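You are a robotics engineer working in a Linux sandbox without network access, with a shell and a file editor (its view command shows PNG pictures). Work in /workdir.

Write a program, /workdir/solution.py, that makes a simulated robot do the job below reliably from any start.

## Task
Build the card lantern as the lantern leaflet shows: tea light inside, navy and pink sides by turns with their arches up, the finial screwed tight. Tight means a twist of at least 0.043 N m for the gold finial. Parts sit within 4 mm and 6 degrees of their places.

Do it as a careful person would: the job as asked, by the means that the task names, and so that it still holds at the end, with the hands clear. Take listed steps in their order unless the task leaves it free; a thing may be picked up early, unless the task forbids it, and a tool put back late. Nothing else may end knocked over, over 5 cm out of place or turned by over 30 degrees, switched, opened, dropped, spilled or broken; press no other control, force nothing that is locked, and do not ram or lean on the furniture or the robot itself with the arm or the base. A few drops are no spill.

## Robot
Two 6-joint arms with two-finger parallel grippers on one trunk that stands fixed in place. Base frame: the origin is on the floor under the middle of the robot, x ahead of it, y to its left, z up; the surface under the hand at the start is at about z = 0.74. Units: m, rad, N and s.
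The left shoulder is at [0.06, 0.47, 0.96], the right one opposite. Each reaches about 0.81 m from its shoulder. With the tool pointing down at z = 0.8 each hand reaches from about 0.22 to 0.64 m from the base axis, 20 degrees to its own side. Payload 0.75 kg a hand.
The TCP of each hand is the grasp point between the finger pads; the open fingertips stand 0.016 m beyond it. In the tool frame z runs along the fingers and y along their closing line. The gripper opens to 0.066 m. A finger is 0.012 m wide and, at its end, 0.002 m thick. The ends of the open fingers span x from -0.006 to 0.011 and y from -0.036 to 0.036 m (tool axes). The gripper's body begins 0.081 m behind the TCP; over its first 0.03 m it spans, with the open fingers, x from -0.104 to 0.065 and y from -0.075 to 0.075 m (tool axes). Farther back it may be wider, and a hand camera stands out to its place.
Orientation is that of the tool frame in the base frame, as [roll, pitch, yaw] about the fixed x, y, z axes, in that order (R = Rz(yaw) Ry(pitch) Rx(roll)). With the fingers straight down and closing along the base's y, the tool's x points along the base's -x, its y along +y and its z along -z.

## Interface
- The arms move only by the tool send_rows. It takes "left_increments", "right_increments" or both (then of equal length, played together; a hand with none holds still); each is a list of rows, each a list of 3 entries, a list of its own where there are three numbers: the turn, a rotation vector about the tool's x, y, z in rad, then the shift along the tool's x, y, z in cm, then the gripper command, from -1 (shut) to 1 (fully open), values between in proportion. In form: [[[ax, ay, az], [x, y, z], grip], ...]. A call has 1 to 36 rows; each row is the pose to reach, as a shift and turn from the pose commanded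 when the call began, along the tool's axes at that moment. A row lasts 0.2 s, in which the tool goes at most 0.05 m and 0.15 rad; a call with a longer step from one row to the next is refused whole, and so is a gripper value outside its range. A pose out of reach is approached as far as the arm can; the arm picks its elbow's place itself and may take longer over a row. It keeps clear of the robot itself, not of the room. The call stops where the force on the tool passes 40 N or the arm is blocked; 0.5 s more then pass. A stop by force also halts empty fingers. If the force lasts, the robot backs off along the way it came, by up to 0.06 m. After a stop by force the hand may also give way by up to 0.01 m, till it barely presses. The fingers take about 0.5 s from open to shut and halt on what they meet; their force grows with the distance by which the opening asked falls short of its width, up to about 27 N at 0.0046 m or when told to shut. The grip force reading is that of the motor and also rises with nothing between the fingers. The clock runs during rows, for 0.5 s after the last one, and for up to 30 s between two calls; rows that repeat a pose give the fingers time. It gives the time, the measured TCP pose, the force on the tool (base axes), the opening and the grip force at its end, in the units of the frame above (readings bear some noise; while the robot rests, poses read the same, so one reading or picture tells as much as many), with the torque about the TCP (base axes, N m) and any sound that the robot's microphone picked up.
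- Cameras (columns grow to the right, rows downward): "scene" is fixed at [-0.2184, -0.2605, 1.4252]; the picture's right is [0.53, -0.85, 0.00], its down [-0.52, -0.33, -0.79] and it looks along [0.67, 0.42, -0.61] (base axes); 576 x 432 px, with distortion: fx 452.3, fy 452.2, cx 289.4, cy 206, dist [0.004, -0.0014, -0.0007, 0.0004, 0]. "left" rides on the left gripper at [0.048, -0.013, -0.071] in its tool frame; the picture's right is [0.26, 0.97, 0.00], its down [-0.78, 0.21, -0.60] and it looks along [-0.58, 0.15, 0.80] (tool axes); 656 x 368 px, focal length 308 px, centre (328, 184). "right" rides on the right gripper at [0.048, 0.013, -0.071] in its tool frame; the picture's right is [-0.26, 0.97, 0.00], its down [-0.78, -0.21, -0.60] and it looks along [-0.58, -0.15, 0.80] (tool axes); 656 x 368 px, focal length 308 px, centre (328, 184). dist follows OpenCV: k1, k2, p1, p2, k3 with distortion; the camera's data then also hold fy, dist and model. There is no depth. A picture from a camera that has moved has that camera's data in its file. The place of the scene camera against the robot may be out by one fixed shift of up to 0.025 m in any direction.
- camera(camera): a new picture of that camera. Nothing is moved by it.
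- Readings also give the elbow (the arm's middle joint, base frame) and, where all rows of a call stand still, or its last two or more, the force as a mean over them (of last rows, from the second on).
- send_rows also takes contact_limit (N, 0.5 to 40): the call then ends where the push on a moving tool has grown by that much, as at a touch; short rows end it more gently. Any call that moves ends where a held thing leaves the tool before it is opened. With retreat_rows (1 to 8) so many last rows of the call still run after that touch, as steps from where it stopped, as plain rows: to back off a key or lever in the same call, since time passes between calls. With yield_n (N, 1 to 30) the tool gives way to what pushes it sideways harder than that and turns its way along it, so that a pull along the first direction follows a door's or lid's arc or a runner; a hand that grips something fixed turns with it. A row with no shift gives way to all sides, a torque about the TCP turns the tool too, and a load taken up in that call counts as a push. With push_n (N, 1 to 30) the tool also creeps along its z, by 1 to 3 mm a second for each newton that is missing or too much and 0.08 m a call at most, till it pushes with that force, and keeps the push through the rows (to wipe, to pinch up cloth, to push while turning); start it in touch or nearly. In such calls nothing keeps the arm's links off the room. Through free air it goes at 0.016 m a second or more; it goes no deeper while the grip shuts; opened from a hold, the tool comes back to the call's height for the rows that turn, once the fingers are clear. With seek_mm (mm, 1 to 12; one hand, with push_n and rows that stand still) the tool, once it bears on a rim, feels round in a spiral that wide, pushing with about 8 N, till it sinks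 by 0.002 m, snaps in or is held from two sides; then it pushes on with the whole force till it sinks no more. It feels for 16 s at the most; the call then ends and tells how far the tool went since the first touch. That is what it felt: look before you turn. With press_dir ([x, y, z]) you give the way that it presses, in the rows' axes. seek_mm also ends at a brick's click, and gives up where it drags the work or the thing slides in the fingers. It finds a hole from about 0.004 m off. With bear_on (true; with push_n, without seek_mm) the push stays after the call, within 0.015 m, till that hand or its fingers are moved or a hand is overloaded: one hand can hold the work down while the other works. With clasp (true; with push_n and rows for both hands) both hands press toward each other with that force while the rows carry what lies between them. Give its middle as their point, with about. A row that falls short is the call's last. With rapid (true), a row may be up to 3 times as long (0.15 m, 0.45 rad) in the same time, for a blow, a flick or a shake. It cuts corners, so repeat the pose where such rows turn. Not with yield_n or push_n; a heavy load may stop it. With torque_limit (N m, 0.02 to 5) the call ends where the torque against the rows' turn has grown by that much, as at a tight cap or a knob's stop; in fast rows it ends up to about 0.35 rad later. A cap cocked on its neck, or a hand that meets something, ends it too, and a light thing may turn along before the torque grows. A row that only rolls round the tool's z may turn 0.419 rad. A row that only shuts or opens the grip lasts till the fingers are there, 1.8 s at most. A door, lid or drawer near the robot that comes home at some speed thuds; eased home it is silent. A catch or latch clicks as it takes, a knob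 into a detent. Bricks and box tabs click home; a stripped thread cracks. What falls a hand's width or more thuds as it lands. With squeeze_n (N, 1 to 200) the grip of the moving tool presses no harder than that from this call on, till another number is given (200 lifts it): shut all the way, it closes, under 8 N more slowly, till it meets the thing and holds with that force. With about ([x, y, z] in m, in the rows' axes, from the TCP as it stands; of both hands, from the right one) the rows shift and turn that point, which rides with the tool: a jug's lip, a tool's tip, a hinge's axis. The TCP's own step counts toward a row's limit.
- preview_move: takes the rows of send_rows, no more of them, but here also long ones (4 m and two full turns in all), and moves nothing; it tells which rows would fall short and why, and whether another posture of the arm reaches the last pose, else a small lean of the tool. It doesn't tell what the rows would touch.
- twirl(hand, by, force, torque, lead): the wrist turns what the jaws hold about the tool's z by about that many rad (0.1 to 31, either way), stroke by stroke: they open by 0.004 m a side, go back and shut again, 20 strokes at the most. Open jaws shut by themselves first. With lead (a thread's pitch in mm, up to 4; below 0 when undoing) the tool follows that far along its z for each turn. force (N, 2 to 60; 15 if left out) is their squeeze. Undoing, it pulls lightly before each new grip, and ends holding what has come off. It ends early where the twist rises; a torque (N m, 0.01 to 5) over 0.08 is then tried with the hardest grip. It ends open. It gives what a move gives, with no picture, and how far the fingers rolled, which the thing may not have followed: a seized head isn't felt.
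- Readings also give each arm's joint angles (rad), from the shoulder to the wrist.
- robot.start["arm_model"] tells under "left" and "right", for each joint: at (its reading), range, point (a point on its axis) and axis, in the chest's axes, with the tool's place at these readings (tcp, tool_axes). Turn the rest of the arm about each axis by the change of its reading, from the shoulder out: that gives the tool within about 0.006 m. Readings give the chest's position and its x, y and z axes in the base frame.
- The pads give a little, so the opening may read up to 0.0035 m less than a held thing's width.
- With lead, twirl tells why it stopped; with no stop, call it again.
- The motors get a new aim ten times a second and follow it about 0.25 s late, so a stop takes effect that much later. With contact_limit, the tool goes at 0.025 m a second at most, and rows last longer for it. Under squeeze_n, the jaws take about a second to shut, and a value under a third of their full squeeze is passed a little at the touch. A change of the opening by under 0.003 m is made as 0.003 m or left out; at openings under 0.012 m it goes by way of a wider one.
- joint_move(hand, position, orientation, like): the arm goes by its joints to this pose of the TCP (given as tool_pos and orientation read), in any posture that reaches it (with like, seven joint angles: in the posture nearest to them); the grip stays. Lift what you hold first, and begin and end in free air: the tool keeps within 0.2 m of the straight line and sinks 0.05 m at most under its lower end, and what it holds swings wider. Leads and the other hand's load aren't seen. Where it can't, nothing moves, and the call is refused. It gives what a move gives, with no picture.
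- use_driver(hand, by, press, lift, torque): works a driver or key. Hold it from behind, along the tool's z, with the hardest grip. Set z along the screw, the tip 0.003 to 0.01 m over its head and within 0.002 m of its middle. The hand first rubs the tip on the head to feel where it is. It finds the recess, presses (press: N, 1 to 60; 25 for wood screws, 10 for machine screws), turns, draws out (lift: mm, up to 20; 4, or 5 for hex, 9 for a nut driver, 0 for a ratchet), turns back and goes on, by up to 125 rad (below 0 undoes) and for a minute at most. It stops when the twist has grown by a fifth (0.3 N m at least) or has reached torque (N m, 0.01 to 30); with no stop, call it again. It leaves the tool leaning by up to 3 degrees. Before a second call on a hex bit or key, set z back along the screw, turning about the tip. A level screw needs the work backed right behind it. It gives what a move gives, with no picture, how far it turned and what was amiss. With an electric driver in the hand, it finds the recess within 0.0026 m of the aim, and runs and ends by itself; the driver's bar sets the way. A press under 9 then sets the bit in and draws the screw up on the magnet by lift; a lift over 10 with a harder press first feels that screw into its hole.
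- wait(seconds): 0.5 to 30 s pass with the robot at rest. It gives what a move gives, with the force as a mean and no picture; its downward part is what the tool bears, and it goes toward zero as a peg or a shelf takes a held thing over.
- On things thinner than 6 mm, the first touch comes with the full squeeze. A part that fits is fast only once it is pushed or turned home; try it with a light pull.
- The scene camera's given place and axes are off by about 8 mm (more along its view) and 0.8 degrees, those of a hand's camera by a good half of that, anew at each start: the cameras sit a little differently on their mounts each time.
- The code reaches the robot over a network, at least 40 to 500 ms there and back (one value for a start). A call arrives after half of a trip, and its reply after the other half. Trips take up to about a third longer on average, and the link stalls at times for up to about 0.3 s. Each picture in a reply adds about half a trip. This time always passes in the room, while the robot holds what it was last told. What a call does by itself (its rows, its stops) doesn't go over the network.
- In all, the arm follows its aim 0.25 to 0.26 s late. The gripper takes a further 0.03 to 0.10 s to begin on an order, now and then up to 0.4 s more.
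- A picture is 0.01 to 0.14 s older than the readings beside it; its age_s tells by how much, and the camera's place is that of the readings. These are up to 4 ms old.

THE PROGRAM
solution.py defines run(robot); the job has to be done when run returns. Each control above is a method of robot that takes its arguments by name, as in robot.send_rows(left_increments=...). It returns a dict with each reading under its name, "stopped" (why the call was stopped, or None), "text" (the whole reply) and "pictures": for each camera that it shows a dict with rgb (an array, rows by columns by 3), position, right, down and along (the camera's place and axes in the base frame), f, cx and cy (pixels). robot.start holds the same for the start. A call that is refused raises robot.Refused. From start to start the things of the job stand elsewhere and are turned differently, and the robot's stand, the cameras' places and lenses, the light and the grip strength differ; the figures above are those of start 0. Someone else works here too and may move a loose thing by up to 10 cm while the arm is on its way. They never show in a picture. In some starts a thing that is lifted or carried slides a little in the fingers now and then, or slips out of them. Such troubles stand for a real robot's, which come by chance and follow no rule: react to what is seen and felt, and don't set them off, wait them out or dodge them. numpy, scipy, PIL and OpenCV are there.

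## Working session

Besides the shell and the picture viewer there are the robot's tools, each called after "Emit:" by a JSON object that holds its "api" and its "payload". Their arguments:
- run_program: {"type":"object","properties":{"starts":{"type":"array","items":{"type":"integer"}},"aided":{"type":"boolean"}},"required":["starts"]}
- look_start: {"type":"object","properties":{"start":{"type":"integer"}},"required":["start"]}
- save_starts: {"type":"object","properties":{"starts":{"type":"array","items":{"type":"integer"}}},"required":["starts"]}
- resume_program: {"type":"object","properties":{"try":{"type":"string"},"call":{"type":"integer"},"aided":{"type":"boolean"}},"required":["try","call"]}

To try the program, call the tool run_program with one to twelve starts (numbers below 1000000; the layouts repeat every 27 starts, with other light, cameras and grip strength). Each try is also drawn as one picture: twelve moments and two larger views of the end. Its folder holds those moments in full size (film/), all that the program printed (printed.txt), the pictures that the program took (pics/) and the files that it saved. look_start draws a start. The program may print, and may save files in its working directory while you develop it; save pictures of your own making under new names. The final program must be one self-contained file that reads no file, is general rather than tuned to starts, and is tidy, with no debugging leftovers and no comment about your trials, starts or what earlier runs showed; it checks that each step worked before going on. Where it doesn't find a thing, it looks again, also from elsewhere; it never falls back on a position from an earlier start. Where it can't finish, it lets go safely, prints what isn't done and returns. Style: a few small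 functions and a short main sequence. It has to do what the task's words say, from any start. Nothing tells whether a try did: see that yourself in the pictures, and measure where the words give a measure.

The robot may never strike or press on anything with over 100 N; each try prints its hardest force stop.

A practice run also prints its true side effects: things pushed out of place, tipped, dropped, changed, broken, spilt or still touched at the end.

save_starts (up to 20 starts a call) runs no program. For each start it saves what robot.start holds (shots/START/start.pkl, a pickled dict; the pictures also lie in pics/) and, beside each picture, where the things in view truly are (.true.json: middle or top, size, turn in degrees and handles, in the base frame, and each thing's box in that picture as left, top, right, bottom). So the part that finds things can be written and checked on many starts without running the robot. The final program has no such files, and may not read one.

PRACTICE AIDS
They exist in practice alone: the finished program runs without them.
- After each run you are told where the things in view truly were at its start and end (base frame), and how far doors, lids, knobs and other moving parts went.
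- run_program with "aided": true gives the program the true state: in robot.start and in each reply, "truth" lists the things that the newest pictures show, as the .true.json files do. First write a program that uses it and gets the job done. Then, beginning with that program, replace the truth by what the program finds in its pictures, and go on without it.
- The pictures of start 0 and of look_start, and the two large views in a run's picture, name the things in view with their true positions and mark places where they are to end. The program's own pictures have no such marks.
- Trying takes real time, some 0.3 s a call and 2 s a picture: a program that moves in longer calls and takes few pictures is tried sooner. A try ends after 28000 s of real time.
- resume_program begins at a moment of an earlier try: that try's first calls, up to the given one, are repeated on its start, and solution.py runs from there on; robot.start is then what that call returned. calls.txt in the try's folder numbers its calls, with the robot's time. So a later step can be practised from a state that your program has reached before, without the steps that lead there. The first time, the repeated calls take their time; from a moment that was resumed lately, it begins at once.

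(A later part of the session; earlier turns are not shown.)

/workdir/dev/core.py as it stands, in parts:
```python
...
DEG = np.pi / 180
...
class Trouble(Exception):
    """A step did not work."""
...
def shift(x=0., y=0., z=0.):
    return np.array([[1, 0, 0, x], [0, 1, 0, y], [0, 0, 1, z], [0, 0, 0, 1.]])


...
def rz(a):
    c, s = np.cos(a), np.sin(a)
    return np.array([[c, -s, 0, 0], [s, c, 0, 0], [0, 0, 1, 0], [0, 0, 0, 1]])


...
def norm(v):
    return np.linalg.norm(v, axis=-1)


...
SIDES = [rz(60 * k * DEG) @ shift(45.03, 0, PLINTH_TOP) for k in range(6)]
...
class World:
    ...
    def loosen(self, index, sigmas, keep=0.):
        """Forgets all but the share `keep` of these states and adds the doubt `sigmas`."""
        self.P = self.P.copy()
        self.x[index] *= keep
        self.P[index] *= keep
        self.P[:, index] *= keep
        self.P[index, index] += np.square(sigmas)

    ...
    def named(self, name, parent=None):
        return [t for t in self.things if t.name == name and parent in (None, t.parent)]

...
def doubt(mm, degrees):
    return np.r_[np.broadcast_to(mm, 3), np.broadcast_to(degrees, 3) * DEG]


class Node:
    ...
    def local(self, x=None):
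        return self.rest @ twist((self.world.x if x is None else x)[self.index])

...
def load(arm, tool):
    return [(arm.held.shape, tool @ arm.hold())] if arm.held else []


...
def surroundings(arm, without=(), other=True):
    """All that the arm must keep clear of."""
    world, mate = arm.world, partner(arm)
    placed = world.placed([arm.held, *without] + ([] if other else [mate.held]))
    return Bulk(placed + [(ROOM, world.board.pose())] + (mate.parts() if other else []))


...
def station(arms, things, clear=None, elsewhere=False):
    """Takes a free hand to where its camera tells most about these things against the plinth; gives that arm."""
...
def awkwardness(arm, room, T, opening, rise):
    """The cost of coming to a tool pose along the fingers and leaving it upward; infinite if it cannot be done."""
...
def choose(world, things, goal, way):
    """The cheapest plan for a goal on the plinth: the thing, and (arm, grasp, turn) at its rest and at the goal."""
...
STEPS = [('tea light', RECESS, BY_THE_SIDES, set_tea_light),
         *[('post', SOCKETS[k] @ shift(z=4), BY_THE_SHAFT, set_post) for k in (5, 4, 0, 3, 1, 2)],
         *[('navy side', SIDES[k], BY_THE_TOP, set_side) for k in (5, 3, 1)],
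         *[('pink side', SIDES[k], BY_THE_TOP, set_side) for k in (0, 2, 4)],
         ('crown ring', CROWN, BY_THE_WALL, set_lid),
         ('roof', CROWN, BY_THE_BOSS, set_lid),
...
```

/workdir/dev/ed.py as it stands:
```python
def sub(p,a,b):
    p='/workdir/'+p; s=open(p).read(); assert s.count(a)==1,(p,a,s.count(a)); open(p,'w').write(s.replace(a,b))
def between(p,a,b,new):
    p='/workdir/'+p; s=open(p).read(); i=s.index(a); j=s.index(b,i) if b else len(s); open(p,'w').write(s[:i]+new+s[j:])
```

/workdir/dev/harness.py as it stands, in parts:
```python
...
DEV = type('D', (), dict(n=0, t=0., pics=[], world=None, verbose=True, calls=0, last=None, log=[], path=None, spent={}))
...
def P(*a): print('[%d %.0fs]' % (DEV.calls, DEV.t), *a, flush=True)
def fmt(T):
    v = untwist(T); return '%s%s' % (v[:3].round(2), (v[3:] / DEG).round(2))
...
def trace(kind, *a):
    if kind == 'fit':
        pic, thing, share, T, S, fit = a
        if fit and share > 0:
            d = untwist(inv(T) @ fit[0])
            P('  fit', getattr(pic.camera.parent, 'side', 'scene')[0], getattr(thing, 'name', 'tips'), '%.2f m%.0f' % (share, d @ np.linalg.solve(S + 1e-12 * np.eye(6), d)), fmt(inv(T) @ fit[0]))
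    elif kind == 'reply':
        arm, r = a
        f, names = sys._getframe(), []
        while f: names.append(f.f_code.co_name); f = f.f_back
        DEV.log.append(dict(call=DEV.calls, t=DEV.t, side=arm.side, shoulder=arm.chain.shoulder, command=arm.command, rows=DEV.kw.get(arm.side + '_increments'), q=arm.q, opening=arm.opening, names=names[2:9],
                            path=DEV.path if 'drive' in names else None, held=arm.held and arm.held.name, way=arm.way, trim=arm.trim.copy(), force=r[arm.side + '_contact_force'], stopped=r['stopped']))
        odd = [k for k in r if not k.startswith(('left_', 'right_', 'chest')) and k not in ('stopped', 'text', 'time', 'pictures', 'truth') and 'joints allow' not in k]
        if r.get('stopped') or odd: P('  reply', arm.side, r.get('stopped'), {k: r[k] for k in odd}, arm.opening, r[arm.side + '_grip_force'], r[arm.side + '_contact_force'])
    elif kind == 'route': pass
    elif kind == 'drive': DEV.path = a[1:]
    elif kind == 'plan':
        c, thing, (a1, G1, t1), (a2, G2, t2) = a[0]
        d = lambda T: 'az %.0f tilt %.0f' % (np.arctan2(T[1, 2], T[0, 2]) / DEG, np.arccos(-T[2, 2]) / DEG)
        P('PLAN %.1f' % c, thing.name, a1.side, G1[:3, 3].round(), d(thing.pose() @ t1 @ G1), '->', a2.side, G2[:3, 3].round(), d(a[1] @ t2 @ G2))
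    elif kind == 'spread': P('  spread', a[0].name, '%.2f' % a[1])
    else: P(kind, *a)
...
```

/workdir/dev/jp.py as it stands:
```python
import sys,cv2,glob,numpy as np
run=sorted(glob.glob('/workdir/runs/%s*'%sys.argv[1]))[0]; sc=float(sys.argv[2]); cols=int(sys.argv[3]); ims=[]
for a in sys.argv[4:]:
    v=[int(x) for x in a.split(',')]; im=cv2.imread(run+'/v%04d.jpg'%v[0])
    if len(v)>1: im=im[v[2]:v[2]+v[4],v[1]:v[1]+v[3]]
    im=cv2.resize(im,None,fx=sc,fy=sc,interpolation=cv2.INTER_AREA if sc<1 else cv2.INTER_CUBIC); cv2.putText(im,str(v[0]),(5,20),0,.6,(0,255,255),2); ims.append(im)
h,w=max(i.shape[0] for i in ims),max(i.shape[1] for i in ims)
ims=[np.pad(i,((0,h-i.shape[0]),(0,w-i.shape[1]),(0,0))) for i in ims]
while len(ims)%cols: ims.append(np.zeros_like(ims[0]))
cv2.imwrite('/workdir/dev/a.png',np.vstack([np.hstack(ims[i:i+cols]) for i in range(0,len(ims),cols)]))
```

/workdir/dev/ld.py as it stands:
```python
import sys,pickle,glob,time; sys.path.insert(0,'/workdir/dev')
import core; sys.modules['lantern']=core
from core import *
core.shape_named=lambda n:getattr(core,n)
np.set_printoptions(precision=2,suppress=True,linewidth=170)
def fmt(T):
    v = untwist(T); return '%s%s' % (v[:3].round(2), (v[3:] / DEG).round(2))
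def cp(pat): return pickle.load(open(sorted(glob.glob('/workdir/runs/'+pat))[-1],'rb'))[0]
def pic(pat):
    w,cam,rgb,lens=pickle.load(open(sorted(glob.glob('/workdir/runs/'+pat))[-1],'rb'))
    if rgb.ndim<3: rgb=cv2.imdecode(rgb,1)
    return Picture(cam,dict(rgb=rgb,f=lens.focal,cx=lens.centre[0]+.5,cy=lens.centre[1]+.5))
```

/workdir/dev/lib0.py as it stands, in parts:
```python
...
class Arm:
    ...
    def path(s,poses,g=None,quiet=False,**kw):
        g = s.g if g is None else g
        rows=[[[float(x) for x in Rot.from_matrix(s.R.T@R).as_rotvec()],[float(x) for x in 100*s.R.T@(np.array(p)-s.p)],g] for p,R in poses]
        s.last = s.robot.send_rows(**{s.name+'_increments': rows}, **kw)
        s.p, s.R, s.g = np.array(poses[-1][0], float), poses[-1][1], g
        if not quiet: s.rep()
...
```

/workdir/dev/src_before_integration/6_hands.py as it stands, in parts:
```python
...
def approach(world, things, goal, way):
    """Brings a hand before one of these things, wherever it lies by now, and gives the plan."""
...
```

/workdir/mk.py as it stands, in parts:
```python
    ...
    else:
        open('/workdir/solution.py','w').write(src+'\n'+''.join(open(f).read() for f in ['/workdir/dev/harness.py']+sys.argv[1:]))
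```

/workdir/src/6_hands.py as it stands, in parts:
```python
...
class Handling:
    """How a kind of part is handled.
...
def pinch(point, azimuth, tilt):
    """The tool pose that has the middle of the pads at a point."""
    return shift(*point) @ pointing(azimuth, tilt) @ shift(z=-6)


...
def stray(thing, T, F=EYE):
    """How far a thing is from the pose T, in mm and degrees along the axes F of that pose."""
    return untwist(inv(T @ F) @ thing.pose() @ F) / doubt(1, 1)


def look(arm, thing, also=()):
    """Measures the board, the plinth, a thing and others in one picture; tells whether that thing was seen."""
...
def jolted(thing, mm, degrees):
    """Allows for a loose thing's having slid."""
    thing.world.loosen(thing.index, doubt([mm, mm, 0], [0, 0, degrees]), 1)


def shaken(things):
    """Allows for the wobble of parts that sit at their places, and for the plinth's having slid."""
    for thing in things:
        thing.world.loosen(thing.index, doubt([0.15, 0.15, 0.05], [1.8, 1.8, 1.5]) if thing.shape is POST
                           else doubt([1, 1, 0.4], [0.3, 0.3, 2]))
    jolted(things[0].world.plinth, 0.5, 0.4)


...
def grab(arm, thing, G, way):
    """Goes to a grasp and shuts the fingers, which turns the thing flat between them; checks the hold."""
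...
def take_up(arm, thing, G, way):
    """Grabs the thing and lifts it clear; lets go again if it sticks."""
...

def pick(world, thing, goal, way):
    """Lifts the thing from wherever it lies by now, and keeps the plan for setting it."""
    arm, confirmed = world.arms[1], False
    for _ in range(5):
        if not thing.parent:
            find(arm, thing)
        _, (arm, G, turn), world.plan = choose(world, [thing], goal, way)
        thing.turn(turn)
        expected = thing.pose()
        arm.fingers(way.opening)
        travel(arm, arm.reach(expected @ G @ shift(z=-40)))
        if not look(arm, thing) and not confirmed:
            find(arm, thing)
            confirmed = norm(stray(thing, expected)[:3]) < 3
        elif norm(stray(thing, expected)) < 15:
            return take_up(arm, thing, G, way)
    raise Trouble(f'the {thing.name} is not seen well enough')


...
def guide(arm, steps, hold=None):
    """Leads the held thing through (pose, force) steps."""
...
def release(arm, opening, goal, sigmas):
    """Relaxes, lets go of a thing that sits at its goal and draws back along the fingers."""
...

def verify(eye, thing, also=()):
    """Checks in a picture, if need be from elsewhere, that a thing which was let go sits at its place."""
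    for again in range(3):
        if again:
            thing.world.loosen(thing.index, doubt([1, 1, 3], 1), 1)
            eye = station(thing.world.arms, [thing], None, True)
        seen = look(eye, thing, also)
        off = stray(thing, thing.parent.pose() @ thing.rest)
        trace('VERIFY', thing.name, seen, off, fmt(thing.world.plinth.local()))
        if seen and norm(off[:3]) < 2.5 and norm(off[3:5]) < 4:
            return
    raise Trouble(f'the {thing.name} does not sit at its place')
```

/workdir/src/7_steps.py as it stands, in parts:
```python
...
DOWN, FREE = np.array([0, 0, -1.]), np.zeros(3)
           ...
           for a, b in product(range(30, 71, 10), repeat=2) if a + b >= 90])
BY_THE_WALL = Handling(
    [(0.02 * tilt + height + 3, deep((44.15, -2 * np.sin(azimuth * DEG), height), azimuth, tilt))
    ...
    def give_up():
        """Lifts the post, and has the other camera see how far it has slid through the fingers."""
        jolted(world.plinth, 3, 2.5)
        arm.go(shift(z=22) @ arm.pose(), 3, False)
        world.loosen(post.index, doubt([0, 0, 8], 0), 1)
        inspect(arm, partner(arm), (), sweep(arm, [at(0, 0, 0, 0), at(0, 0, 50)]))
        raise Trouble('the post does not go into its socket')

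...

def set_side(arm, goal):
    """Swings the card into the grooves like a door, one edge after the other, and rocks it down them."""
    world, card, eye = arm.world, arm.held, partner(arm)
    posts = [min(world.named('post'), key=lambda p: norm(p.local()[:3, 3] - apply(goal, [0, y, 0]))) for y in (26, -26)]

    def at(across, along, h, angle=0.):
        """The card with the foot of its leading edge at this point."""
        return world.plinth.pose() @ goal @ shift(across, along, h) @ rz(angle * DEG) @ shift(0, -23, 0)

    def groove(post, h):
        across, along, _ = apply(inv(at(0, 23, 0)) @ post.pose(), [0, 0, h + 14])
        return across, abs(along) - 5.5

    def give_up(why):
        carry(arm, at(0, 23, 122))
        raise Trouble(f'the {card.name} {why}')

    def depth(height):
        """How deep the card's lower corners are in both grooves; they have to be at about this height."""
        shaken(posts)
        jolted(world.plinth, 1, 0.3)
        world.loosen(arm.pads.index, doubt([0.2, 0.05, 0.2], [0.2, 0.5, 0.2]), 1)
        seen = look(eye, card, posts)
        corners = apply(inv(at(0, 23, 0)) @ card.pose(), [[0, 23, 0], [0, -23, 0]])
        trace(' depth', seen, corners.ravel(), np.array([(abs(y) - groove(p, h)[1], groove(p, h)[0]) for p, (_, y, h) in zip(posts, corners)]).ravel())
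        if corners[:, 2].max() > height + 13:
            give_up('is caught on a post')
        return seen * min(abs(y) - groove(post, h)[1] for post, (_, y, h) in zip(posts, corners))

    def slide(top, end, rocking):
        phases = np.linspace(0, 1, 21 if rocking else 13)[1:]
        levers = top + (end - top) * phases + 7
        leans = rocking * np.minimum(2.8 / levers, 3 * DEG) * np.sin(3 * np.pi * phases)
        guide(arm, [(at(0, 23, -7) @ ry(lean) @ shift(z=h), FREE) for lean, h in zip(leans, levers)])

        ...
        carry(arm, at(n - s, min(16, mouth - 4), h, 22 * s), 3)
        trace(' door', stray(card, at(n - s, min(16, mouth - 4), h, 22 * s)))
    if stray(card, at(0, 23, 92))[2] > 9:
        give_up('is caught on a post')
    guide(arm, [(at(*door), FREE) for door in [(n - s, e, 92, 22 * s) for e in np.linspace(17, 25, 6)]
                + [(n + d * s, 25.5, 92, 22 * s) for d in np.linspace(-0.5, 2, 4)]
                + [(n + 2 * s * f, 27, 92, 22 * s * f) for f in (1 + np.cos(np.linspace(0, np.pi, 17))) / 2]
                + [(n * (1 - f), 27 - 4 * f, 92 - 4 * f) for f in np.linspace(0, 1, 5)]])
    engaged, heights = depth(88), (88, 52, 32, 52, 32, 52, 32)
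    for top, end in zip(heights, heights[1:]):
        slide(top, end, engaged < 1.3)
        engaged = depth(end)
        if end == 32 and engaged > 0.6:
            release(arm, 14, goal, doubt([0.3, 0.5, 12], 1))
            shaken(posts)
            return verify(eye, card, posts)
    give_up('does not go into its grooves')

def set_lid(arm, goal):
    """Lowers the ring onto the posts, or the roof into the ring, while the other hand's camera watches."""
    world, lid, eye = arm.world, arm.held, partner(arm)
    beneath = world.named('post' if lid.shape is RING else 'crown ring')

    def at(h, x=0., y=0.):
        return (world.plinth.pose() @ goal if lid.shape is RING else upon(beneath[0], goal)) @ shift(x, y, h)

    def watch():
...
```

Emit:
{"api": "resume_program", "payload": {"try": "044_start204", "call": 188}}

```text
start 204: the program ran to its end; ended at 562 s after 25 calls; force stops 0; side effects: ln side2 is still touched; picture: runs/048_start204/film.png
truly, at the start (base frame, m): grooved post middle [0.518, 0.171, 0.81], turned -60.0 degrees; grooved post middle [0.518, 0.223, 0.81], turned -60.0 degrees; grooved post middle [0.518, 0.275, 0.81], turned -60.0 degrees; grooved post middle [0.576, 0.171, 0.81], turned -60.0 degrees; grooved post middle [0.576, 0.223, 0.81], turned -60.0 degrees; grooved post middle [0.576, 0.275, 0.81], turned -60.0 degrees; navy star side middle [0.514, -0.12, 0.8], turned -90.0 degrees; pink flower side middle [0.514, -0.196, 0.8], turned -90.0 degrees; navy star side middle [0.514, -0.272, 0.8], turned -90.0 degrees; pink flower side middle [0.58, -0.12, 0.8], turned -90.0 degrees; navy star side middle [0.58, -0.196, 0.8], turned -90.0 degrees; pink flower side middle [0.58, -0.272, 0.8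], turned -90.0 degrees; battery tea light middle [0.401, 0.045, 0.768], turned 79.0 degrees; crown ring middle [0.385, 0.215, 0.762], turned -90.0 degrees; lantern roof middle [0.322, -0.215, 0.78], turned -41.0 degrees; gold finial middle [0.405, -0.059, 0.761], turned -54.0 degrees
truly, at the end (base frame, m): grooved post middle [0.606, -0.041, 0.755], turned 38.0 degrees; grooved post middle [0.547, 0.046, 0.814], turned -91.0 degrees; grooved post middle [0.501, -0.033, 0.815], turned -90.0 degrees; grooved post middle [0.503, 0.071, 0.814], turned -150.0 degrees; grooved post middle [0.456, 0.045, 0.814], turned -89.0 degrees; grooved post middle [0.455, -0.008, 0.814], turned -29.0 degrees; navy star side middle [0.513, -0.12, 0.8], turned -90.0 degrees; pink flower side middle [0.513, -0.196, 0.8], turned -90.0 degrees; navy star side middle [0.521, -0.012, 0.923], turned -150.0 degrees; pink flower side middle [0.579, -0.12, 0.8], turned -90.0 degrees; navy star side middle [0.579, -0.196, 0.8], turned -90.0 degrees; pink flower side middle [0.579, -0.272, 0.8], turned -90.0 degrees; battery tea light middle [0.502, 0.018, 0.781], turned 99.0 degrees; crown ring middle [0.385, 0.215, 0.762], turned -90.0 degrees; lantern roof middle [0.322, -0.215, 0.78], turned -41.0 degrees; gold finial middle [0.405, -0.059, 0.761], turned -54.0 degrees
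                                                                                                                                                                                                                                                                                                                                                                                                                                                                                                                                                                                                                                                                                                                                                                                                                                                                                                                                                                                                                                                                                                                                                                                                                                                                                                                                                                                                                                                                                                                                                                                                                                                                                                                                                                                                                                                                                                                                                                                                                                                                                                                                                                                                                                                                                                                                                                                                                                                                                                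                                                                                     
[25 561s] END
```

```bash
cd /workdir; grep -E "SEE" runs/048_start204/printed.txt | cut -c1-150; python dev/jp.py 048_start204 0.8 9 $(grep SEE runs/048_start204/printed.txt | tail -9 | sed 's/^\[\([0-9]*\) .*/\1,550,230,180,320/')
```

```text
[1 0s] SEE True [-0.24  1.5  35.8   0.64 -0.03 -0.69] [ 0.   -0.61] [1.65 5.34 0.03][ 0.   -0.   -1.08]
[2 0s] SEE True [-0.27  1.54 35.59  0.54  0.08 -0.63] [ 0.   -0.92] [1.62 5.39 0.03][ 0.   -0.   -1.12]
[4 476s] SEE True [-0.55  2.58 63.7   0.07 -0.1  -0.04] [0. 0.] [1.23 6.29 0.03][-0.   -0.   -0.68]
[6 482s] SEE True [-2.69  2.24 91.08  0.57  0.37 -0.01] [0. 0.] [1.25 6.69 0.03][-0.  -0.  -0.8]
[9 495s] SEE True [-3.61  0.21 64.37  0.14  0.45 -0.91] [0. 0.] [-0.01  8.67  0.03][-0.   -0.    0.41]
[11 502s] SEE True [-7.4   3.5  89.18  0.56  0.28  0.14] [ 0.  -0.3] [-0.24  8.51  0.03][-0.    0.    0.43]
[14 514s] SEE True [-1.42  1.06 65.45  0.11  0.29  0.12] [0. 0.] [-0.21  8.61  0.03][-0.    0.    0.27]
[16 521s] SEE True [-1.36  2.83 89.43  0.56  0.33 -0.16] [0. 0.] [-0.17  8.68  0.03][-0.    0.    0.39]
[19 533s] SEE True [-9.22  1.2  64.58  0.14  0.23  0.09] [0.   0.03] [-0.3   8.56  0.02][-0.01  0.    0.27]
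[21 540s] SEE True [-7.24 -0.24 88.84  0.17  0.4   0.15] [ 0.   -0.24] [-0.17  8.76  0.02][-0.01  0.    0.27]
[25 561s] SEE True [ -6.93   4.47 103.44   1.12   0.09  -0.17] [0. 0.] [-0.32  8.62  0.02][-0.01  0.    0.32]
```

View /workdir/dev/a.png

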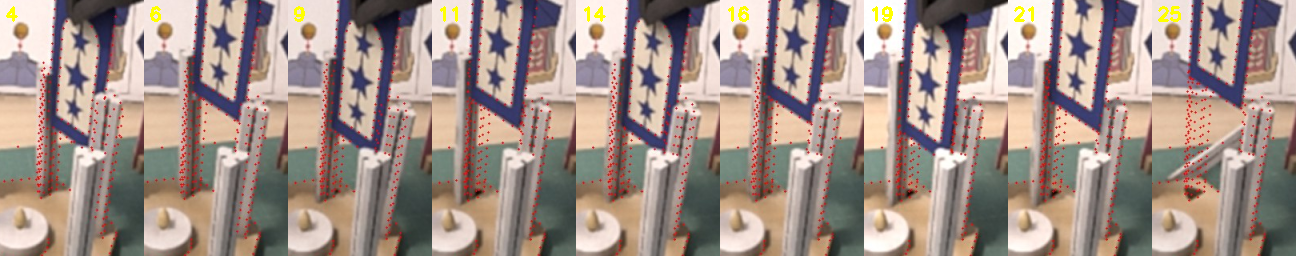

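```bash
cd /workdir; cp -r src dev/src_044; python - <<'E'
import sys; sys.path.insert(0,'dev')
from ed import sub, between
H,S='src/6_hands.py','src/7_steps.py'
sub(H,'''def pick(world, thing, goal, way):
    """Lifts the thing from wherever it lies by now, and keeps the plan for setting it."""''','''def approach(world, thing, goal, way):
    """Brings a hand before the thing, wherever that lies by now; gives the arm and its grasp, and keeps the plan."""''')
sub(H,"            return take_up(arm, thing, G, way)\n","            return arm, G\n")
sub(H,"        pick(world, thing, goal, way)\n","        arm, G = approach(world, thing, goal, way)\n        take_up(arm, thing, G, way)\n")
between(H,'def verify(',None,'''def sits(eye, thing, also=()):
    """Tells by a picture, if need be from elsewhere, whether a thing that was let go sits at its place."""
    for again in range(3):
        if again:
            thing.world.loosen(thing.index, doubt([1, 1, 3], 1), 1)
            eye = station(thing.world.arms, [thing], None, True)
        seen = look(eye, thing, also)
        off = stray(thing, thing.parent.pose() @ thing.rest)
        trace('VERIFY', thing.name, seen, off, fmt(thing.world.plinth.local()))
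        if seen and norm(off[:3]) < 2.5 and norm(off[3:5]) < 4:
            return True
    return False


def verify(eye, thing, also=()):
    if not sits(eye, thing, also):
        raise Trouble(f'the {thing.name} does not sit at its place')
''')
sub(S,'''BY_THE_WALL = Handling(''','''BY_THE_MIDDLE = Handling(
    [(0.02 * tilt, pinch((0, y, 94), 90, tilt)) for y in (0, 6, 12) for tilt in range(0, 51, 10)],
    folds=2, width=2, opening=14, lift=20, heights=(4, 20))
BY_THE_WALL = Handling(''')
sub(S,'''def set_side(arm, goal):''','''def work_down(card):
    """Grips a card that hangs wedged between its posts and wags it, so that its edges find the grooves."""
    world = card.world
    arm, G = approach(world, card, card.rest, BY_THE_MIDDLE)
    goal = card.rest
    grab(arm, card, G, BY_THE_MIDDLE)
    T = world.plinth.pose() @ goal
    for swing in (4, 6, 8):
        height = stray(card, T)[2]
        guide(arm, [(T @ shift(z=max(height - k / 8, 4)) @ rz(swing * DEG * np.sin(k * np.pi / 18)), 0.5 * DOWN)
                    for k in range(1, 37)])
        trace(' wag', height, stray(card, T))
        if stray(card, T)[2] < 6:
            break
    jolted(world.plinth, 1.5, 2)
    release(arm, 14, goal, doubt([0.3, 0.5, 8], 1))
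    return arm


def set_side(arm, goal):''')
sub(S,"""        return seen * min(abs(y) - groove(post, h)[1] for post, (_, y, h) in zip(posts, corners))""","""        return [seen * (abs(y) - groove(post, h)[1]) for post, (_, y, h) in zip(posts, corners)]""")
between(S,"    engaged, heights = depth(88)","def set_lid",'''    engaged = depth(88)
    for top, end in ((88, 52), (52, 32)):
        slide(top, end, min(engaged) < 1.3)
        engaged = depth(end)
    if max(engaged) < 0.8:
        give_up('does not go into its grooves')
    trace('wedge', arm, at)
    release(arm, 14, goal, doubt([0.3, 0.5, 12], 1))
    for _ in range(3):
        shaken(posts)
        if sits(eye, card, posts):
            return
        eye = work_down(card)
    verify(eye, card, posts)


''')
sub('dev/harness.py',"    elif kind == 'route': pass","    elif kind in ('route', 'wedge'): pass")
E
cat > dev/wedge.py <<'E'
ONLY = 6
_trace = trace
def trace(kind, *a):
    if kind != 'wedge': return _trace(kind, *a)
    arm, at = a; DEV.w = getattr(DEV, 'w', 0) + 1
    s, t = [(1, 1), (-1, 1), (1, -1), (-1, -1)][DEV.w % 4]
    P('INJECT wedge', s, t)
    def pose(e, ang): return at(0, 23 + e * s, 32) @ shift(0, 23 * s) @ rz(ang * t * DEG) @ shift(0, -23 * s)
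    guide(arm, [(pose(e, 0), FREE) for e in (0, -1, -2, -3.2, -3.2, -2, 0, 1, 2, 3.2, 3.2)] + [(pose(3.2, g), FREE) for g in (1, 2, 3, 3)] + [(pose(e, 3), FREE) for e in (2, 1.5)])
E
python mk.py; python mk.py dev/wedge.py; grep -n "CHECKPOINT post" runs/045_start204/printed.txt | tail -1 | cut -c1-60; grep -n "CHECKPOINT post" runs/045_start210/printed.txt | tail -1 | cut -c1-60; grep -n "CHECKPOINT post" runs/045_start207/printed.txt | tail -1 | cut -c1-60
```

```text
193:[161 381s] CHECKPOINT post wall 374 cpu 29 {'joint_move'
186:[160 333s] CHECKPOINT post wall 344 cpu 29 {'joint_move'
189:[168 420s] CHECKPOINT post wall 392 cpu 30 {'send_rows':
```

Emit:
{"api": "resume_program", "payload": {"try": "045_start204", "call": 161}}

```text
start 204: the program crashed; ended at 865 s after 177 calls; force stops 0; side effects: none; picture: runs/049_start204/film.png
truly, at the start (base frame, m): grooved post middle [0.518, 0.171, 0.81], turned -60.0 degrees; grooved post middle [0.518, 0.223, 0.81], turned -60.0 degrees; grooved post middle [0.518, 0.275, 0.81], turned -60.0 degrees; grooved post middle [0.576, 0.171, 0.81], turned -60.0 degrees; grooved post middle [0.576, 0.223, 0.81], turned -60.0 degrees; grooved post middle [0.576, 0.275, 0.81], turned -60.0 degrees; navy star side middle [0.514, -0.12, 0.8], turned -90.0 degrees; pink flower side middle [0.514, -0.196, 0.8], turned -90.0 degrees; navy star side middle [0.514, -0.272, 0.8], turned -90.0 degrees; pink flower side middle [0.58, -0.12, 0.8], turned -90.0 degrees; navy star side middle [0.58, -0.196, 0.8], turned -90.0 degrees; pink flower side middle [0.58, -0.272, 0.8], turned -90.0 degrees; battery tea light middle [0.401, 0.045, 0.768], turned 79.0 degrees; crown ring middle [0.385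, 0.215, 0.762], turned -90.0 degrees; lantern roof middle [0.322, -0.215, 0.78], turned -41.0 degrees; gold finial middle [0.405, -0.059, 0.761], turned -54.0 degrees
truly, at the end (base frame, m): grooved post middle [0.549, -0.019, 0.815], turned -157.0 degrees; grooved post middle [0.554, 0.038, 0.815], turned -96.0 degrees; grooved post middle [0.5, -0.039, 0.815], turned -96.0 degrees; grooved post middle [0.459, -0.008, 0.814], turned -156.0 degrees; grooved post middle [0.513, 0.067, 0.815], turned -156.0 degrees; grooved post middle [0.463, 0.045, 0.814], turned -96.0 degrees; navy star side middle [0.46, 0.018, 0.818], turned -96.0 degrees; pink flower side middle [0.513, -0.196, 0.8], turned -90.0 degrees; navy star side middle [0.524, -0.03, 0.818], turned -157.0 degrees; pink flower side middle [0.579, -0.12, 0.8], turned -90.0 degrees; navy star side middle [0.533, 0.052, 0.818], turned -35.0 degrees; pink flower side middle [0.553, 0.01, 0.834], turned -95.0 degrees; battery tea light middle [0.506, 0.013, 0.781], turned 93.0 degrees; crown ring middle [0.385, 0.215, 0.762], turned -90.0 degrees; lantern roof middle [0.322, -0.215, 0.78], turned -41.0 degrees; gold finial middle [0.405, -0.059, 0.761], turned -54.0 degrees
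                                                                                                                                                                                                                                                                                                                                                                                                                                                                                                                                                                                                                                                                                                                                                                                                                                                                                                                                                                                                                                                                                                                                                                                                                                                                                                                                                                                                                                                                                                                                                                                                                                                                                                                                                                                                              
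[338 864s] END
Traceback (most recent call last):
  File "solution.py", line 1857, in run
    for step in STEPS[w.done:][:globals().get('ONLY', 99)]: assemble(w, *step)
                                                            ~~~~~~~~^^^^^^^^^^
  File "solution.py", line 1845, in assemble
    _assemble(world, name, *a); world.done += 1; checkpoint(world, name)
    ~~~~~~~~~^^^^^^^^^^^^^^^^^
  File "solution.py", line 1721, in assemble
    raise Trouble(f'the {name} could not be set')
lantern.Trouble: the pink side could not be set
```

```bash
cd /workdir; grep -E "INJECT|wag|VERIFY|Once|PLAN|reply|Error|Trouble" runs/049_start204/printed.txt | uniq | cut -c1-135 | sed 's/ side//'
```

```text
[161 381s] PLAN 0.9 navy right [-0.  2. 97.] az 88 tilt 40 -> right [-0.  2. 97.] az 30 tilt 40
[181 434s] INJECT wedge -1 1
[186 444s] VERIFY navy True [ 0.16 -0.57 10.03  1.29  0.27  0.51] [6.29 2.53 0.03][ 0.   -0.   -0.37]
[188 452s] VERIFY navy True [-1.17 -1.19 10.4   1.17 -0.23  0.17] [6.24 2.55 0.03][ 0.   -0.   -0.36]
[191 459s] VERIFY navy True [-1.23 -0.97  9.47  0.66  0.28  1.74] [6.25 2.53 0.03][-0.   -0.   -0.39]
[191 459s] PLAN 0.9 navy right [-0.  9. 99.] az 31 tilt 31 -> right [-0.  9. 99.] az 30 tilt 30
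[202 489s]  wag 9.735480136561591 [ 0.1  -0.91  3.06 -0.08 -0.01 -0.11]
[206 494s] VERIFY navy True [ 0.08  0.01  1.14 -0.14 -0.29 -0.08] [6.93 2.32 0.03][-0.   -0.   -1.98]
[206 494s] PLAN 0.9 navy right [-0.  2. 97.] az 88 tilt 40 -> right [-0.  2. 97.] az 90 tilt 40
[223 542s] INJECT wedge 1 -1
[228 553s] VERIFY navy True [ 0.21  0.55  9.48  1.28  0.4  -1.96] [6.66 2.23 0.03][ 0.   -0.   -2.39]
[230 563s] VERIFY navy True [-0.87  1.34 10.81  1.31  0.42 -2.19] [6.67 2.25 0.04][ 0.    0.   -2.24]
[233 575s] VERIFY navy True [-0.92  1.64 10.91  0.8   0.76 -2.22] [6.6  2.32 0.04][ 0.   0.  -2.2]
[233 575s] PLAN 1.0 navy left [-0.  9. 99.] az -96 tilt 29 -> left [-0.  9. 99.] az -90 tilt 30
[240 602s]  wag 10.756617394839509 [-0.96 -0.66  5.66 -0.04  0.39 -0.24]
[244 607s] VERIFY navy True [0.06 0.   3.6  0.15 0.31 0.02] [6.48 2.49 0.04][ 0.   0.  -2.8]
[246 613s] VERIFY navy True [ 0.12 -0.3   0.14  0.31 -0.57 -0.44] [6.52 2.41 0.04][-0.    0.   -2.81]
[246 613s] PLAN 4.8 navy right [ -0. -20.  96.] az 89 tilt 50 -> left [ -0. -19.  97.] az -30 tilt 40
[282 709s] INJECT wedge -1 -1
[287 720s] VERIFY navy True [ 0.04 -0.85  8.55 -1.12 -0.2  -1.55] [6.72 2.08 0.05][ 0.    0.   -2.82]
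[290 731s] VERIFY navy True [ 1.68 -1.46  9.34 -1.97  0.07 -3.85] [6.82 2.06 0.05][ 0.    0.   -2.92]
[292 734s] VERIFY navy True [ 1.89 -1.31  9.15 -2.24  0.18 -3.84] [6.82 2.06 0.05][ 0.    0.   -2.93]
[292 734s] PLAN 1.2 navy left [-0.  3. 99.] az -37 tilt 28 -> left [-0.  3. 99.] az -30 tilt 30
[302 759s]  wag 9.23466085793234 [ 0.88  0.99  6.36  0.13 -0.36 -0.29]
[303 767s]  wag 6.357290070188469 [ 0.38  0.59  5.24  0.18  0.04 -0.58]
[307 772s] VERIFY navy True [-0.06  0.03 -0.08 -0.32 -0.02 -0.23] [4.49 2.45 0.05][ 0.    0.   -5.52]
[307 772s] PLAN 1.5 pink right [-0.  1. 95.] az 89 tilt 60 -> right [-0.  1. 95.] az 90 tilt 60
[328 834s] INJECT wedge 1 1
[333 845s] VERIFY pink True [ 0.53  1.57 17.11 -1.08  0.94  1.39] [3.82 2.79 0.05][ 0.    0.   -6.34]
[336 858s] VERIFY pink True [ 1.32  1.47 16.06 -0.74  1.94  0.56] [3.67 2.86 0.05][ 0.   0.  -6.3]
[338 864s] VERIFY pink True [ 1.85  1.22 15.78 -0.66  1.04  0.75] [3.66 2.86 0.06][ 0.   0.  -6.3]
Once more, since there is no way to take the pink.
    raise Trouble(f'the {name} could not be set')
lantern.Trouble: the pink could not be set
```

```bash
cd /workdir; cat > dev/mid.py <<'E'
from ld import *
import core
def table(w,card,k):
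    for z,y in ((94,0),(94,12),(99,0),(99,12),(102,12)):
        row=[]
        for tilt in range(10,71,10):
            G=pinch((0,y,z),90,tilt); c=[]
            for h in (15,6):
                c.append(min(awkwardness(a,surroundings(a,[card],False),w.plinth.pose()@SIDES[k]@shift(z=h)@rz(t)@G,14,16) for a in w.arms for t in (0,np.pi)))
            row.append('%4.1f/%4.1f'%tuple(min(x,99) for x in c))
        print(k,z,y,*row)
w=pic('049_start204/v0338.pkl').world
card=[t for t in w.named('pink side') if t.parent is w.plinth][0]
table(w,card,0)
for run in ('045_start210','044_start202','042_start105','042_start106'):
    f=sorted(glob.glob('/workdir/runs/%s/cp_pinkside*'%run))
    if not f: continue
    w=pickle.load(open(f[0],'rb'))[0]; print(run,w.plinth.pose()[:3,3]); card=[t for t in w.named('pink side') if t.parent is w.plinth][0]; table(w,card,0)
E
cd dev; python mid.py
```

```text
0 94 0 99.0/99.0 99.0/99.0 99.0/99.0  3.8/99.0  2.8/99.0 99.0/99.0 99.0/99.0
0 94 12 99.0/99.0 99.0/99.0 99.0/99.0 12.8/10.6  1.2/99.0  3.2/99.0 99.0/99.0
0 99 0 99.0/99.0 99.0/99.0 99.0/99.0  3.0/ 4.7  0.7/99.0  2.0/99.0 99.0/99.0
0 99 12 99.0/99.0 99.0/99.0 99.0/99.0 14.4/11.4  1.2/ 1.8  1.0/99.0 99.0/99.0
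0 102 12 99.0/99.0 99.0/99.0 99.0/99.0 15.6/12.3  1.1/ 1.4  0.5/ 7.1  1.7/99.0
045_start210 [501.48 111.62 749.61]
0 94 0 12.4/ 8.6  0.4/ 2.7  1.2/99.0  1.8/99.0 99.0/99.0 99.0/99.0 99.0/99.0
0 94 12 99.0/99.0  2.9/ 2.8 99.0/99.0 99.0/99.0 99.0/99.0 99.0/99.0 99.0/99.0
0 99 0 99.0/10.5  0.4/ 1.4  0.2/ 2.1  0.3/99.0  1.4/99.0  2.8/99.0 99.0/99.0
0 99 12 99.0/99.0  3.0/ 2.8 99.0/99.0 99.0/99.0 99.0/99.0 99.0/99.0 99.0/99.0
0 102 12 99.0/99.0  3.1/ 2.9  3.0/99.0  2.4/99.0  2.6/99.0  3.2/99.0 99.0/99.0
042_start105 [516.56  13.91 748.19]
0 94 0 99.0/99.0 99.0/99.0 99.0/99.0 10.2/99.0 99.0/99.0 99.0/99.0 99.0/99.0
0 94 12 99.0/99.0 99.0/99.0 99.0/99.0 99.0/99.0 99.0/99.0 99.0/99.0 99.0/99.0
0 99 0 99.0/99.0 99.0/99.0 99.0/99.0  9.7/99.0  2.0/99.0  3.0/99.0 99.0/99.0
0 99 12 99.0/99.0 99.0/99.0 99.0/99.0 99.0/99.0 99.0/99.0 99.0/99.0 99.0/99.0
0 102 12 99.0/99.0 99.0/99.0 99.0/99.0 99.0/99.0  3.7/99.0  3.3/99.0 99.0/99.0
042_start106 [502.53 112.02 748.47]
0 94 0 12.8/ 9.2  0.6/ 3.1  1.2/99.0  2.2/99.0 99.0/99.0 99.0/99.0 99.0/99.0
0 94 12 99.0/99.0  2.8/ 2.7  3.6/ 3.5 99.0/99.0 99.0/99.0 99.0/99.0 99.0/99.0
0 99 0 99.0/10.9  0.5/ 1.9  0.3/ 2.6  0.3/99.0  1.7/99.0  3.1/99.0 99.0/99.0
0 99 12 99.0/99.0  2.9/ 2.7  3.5/ 3.5 99.0/99.0 99.0/99.0 99.0/99.0 99.0/99.0
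0 102 12 99.0/99.0  3.1/ 2.8  3.0/ 3.5  2.3/99.0  2.5/99.0  3.1/99.0 99.0/99.0
```

```bash
cd /workdir; python - <<'E'
import sys; sys.path.insert(0,'dev')
from ed import sub, between
S='src/7_steps.py'
between(S,'BY_THE_MIDDLE =','BY_THE_WALL =','''BY_THE_EDGE = Handling(
    [(0.02 * tilt + 0.2 * (z - 96), pinch((0, y, z), 90, tilt))
     for y, z, tilt in product((0, 6, 12), (96, 99, 102), range(10, 71, 10))],
    folds=2, width=2, opening=12, lift=0, heights=(-5, 10))
''')
between(S,'def work_down','def set_side','''def work_down(card):
    """Grips a card that hangs wedged between its posts and wags it, so that its edges find the grooves."""
    world = card.world
    arm, G = approach(world, card, card.local(), BY_THE_EDGE)
    goal = card.rest
    grab(arm, card, G, BY_THE_EDGE)
    T = world.plinth.pose() @ goal
    top = stray(card, T)[2]
    for swing in (4, 6):
        height = stray(card, T)[2]
        guide(arm, [(T @ shift(z=max(height - k / 8, top - 5)) @ rz(swing * DEG * np.sin(k * np.pi / 18)), 0.5 * DOWN)
                    for k in range(1, 37)])
        trace(' wag', height, stray(card, T))
        if stray(card, T)[2] < top - 4:
            break
    jolted(world.plinth, 1.5, 2)
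    release(arm, 12, goal, doubt([0.3, 0.5, 8], 1))
    return arm


''')
E
python mk.py; cat > dev/mid.py <<'E'
from ld import *
import core, collections, multiprocessing as mp
plans=[]; core.trace=lambda kind,*a: plans.append(a[0]) if kind=='plan' else None
def one(f):
    w=pickle.load(open(f,'rb'))[0]; name,goal=STEPS[w.done-1][:2]
    card=min(w.named(name),key=lambda t:norm(t.local()[:3,3]-goal[:3,3])+1e3*(t.parent is not w.plinth)); out=[]
    for h in ((9,) if 'navy' in name else (11,16)):
        w.x[card.index[2]]=h
        try: choose(w,[card],card.local(),BY_THE_EDGE); out.append((w.done-8,h,plans[-1][0],f.split('/')[-2]))
        except Trouble: out.append((w.done-8,h,99,f.split('/')[-2]))
    return out
fs=sorted(glob.glob('/workdir/runs/04[0-25]_*/cp_*side_*.pkl'))
with mp.Pool(4) as p: R=[x for o in p.map(one,fs) for x in o]
for key in sorted({r[:2] for r in R}):
    c=np.array([r[2] for r in R if r[:2]==key]); print(key,len(c),np.percentile(c,[50,90,100]),[r[3] for r in R if r[:2]==key and r[2]>20][:5],(c>20).sum())
E
cd dev; nproc; OMP_NUM_THREADS=1 timeout 570 python mid.py
```

```text
2
(0, 9) 38 [1.95 4.47 4.94] [] 0
(1, 9) 38 [0.8  1.01 1.15] [] 0
(2, 9) 38 [1.05 3.21 4.93] [] 0
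(3, 11) 38 [6.44 7.71 8.55] [] 0
(3, 16) 38 [3.93 4.78 5.27] [] 0
(4, 11) 38 [2.57 3.05 3.28] [] 0
(4, 16) 38 [1.75 1.89 2.16] [] 0
(5, 11) 38 [1.79 2.21 2.58] [] 0
(5, 16) 38 [1.22 1.7  1.92] [] 0
```

```bash
cd /workdir; ls; ls runs | tail -20; wc -l src/*; cat mk.py; cat dev/wedge.py
```

```text
dev
mk.py
pics
runs
shots
solution.py
src
start0
044_start200
044_start201
044_start202
044_start203
044_start204
044_start205
044_start206
044_start207
044_start208
044_start209
044_start210
044_start211
045_start201
045_start204
045_start207
045_start210
046_start204
047_start204
048_start204
049_start204
  186 src/1_geometry.py
  155 src/2_parts.py
  366 src/3_vision.py
  154 src/4_arm.py
  146 src/5_plan.py
  278 src/6_hands.py
  362 src/7_steps.py
  119 src/8_main.py
 1766 total
import sys,glob
src=''.join(open(f).read() for f in sorted(glob.glob('/workdir/src/[0-9]*.py')))
open('/workdir/dev/core.py','w').write(src+'\ndef trace(*a): pass\n')
if len(sys.argv)>1:
    if sys.argv[1]=='final':
        import re
        open('/workdir/solution.py','w').write(re.sub(r'(?m)^ *trace\(.*\n','',src).rstrip()+'\n')
    else:
        open('/workdir/solution.py','w').write(src+'\n'+''.join(open(f).read() for f in ['/workdir/dev/harness.py']+sys.argv[1:]))
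ONLY = 6
_trace = trace
def trace(kind, *a):
    if kind != 'wedge': return _trace(kind, *a)
    arm, at = a; DEV.w = getattr(DEV, 'w', 0) + 1
    s, t = [(1, 1), (-1, 1), (1, -1), (-1, -1)][DEV.w % 4]
    P('INJECT wedge', s, t)
    def pose(e, ang): return at(0, 23 + e * s, 32) @ shift(0, 23 * s) @ rz(ang * t * DEG) @ shift(0, -23 * s)
    guide(arm, [(pose(e, 0), FREE) for e in (0, -1, -2, -3.2, -3.2, -2, 0, 1, 2, 3.2, 3.2)] + [(pose(3.2, g), FREE) for g in (1, 2, 3, 3)] + [(pose(e, 3), FREE) for e in (2, 1.5)])
```

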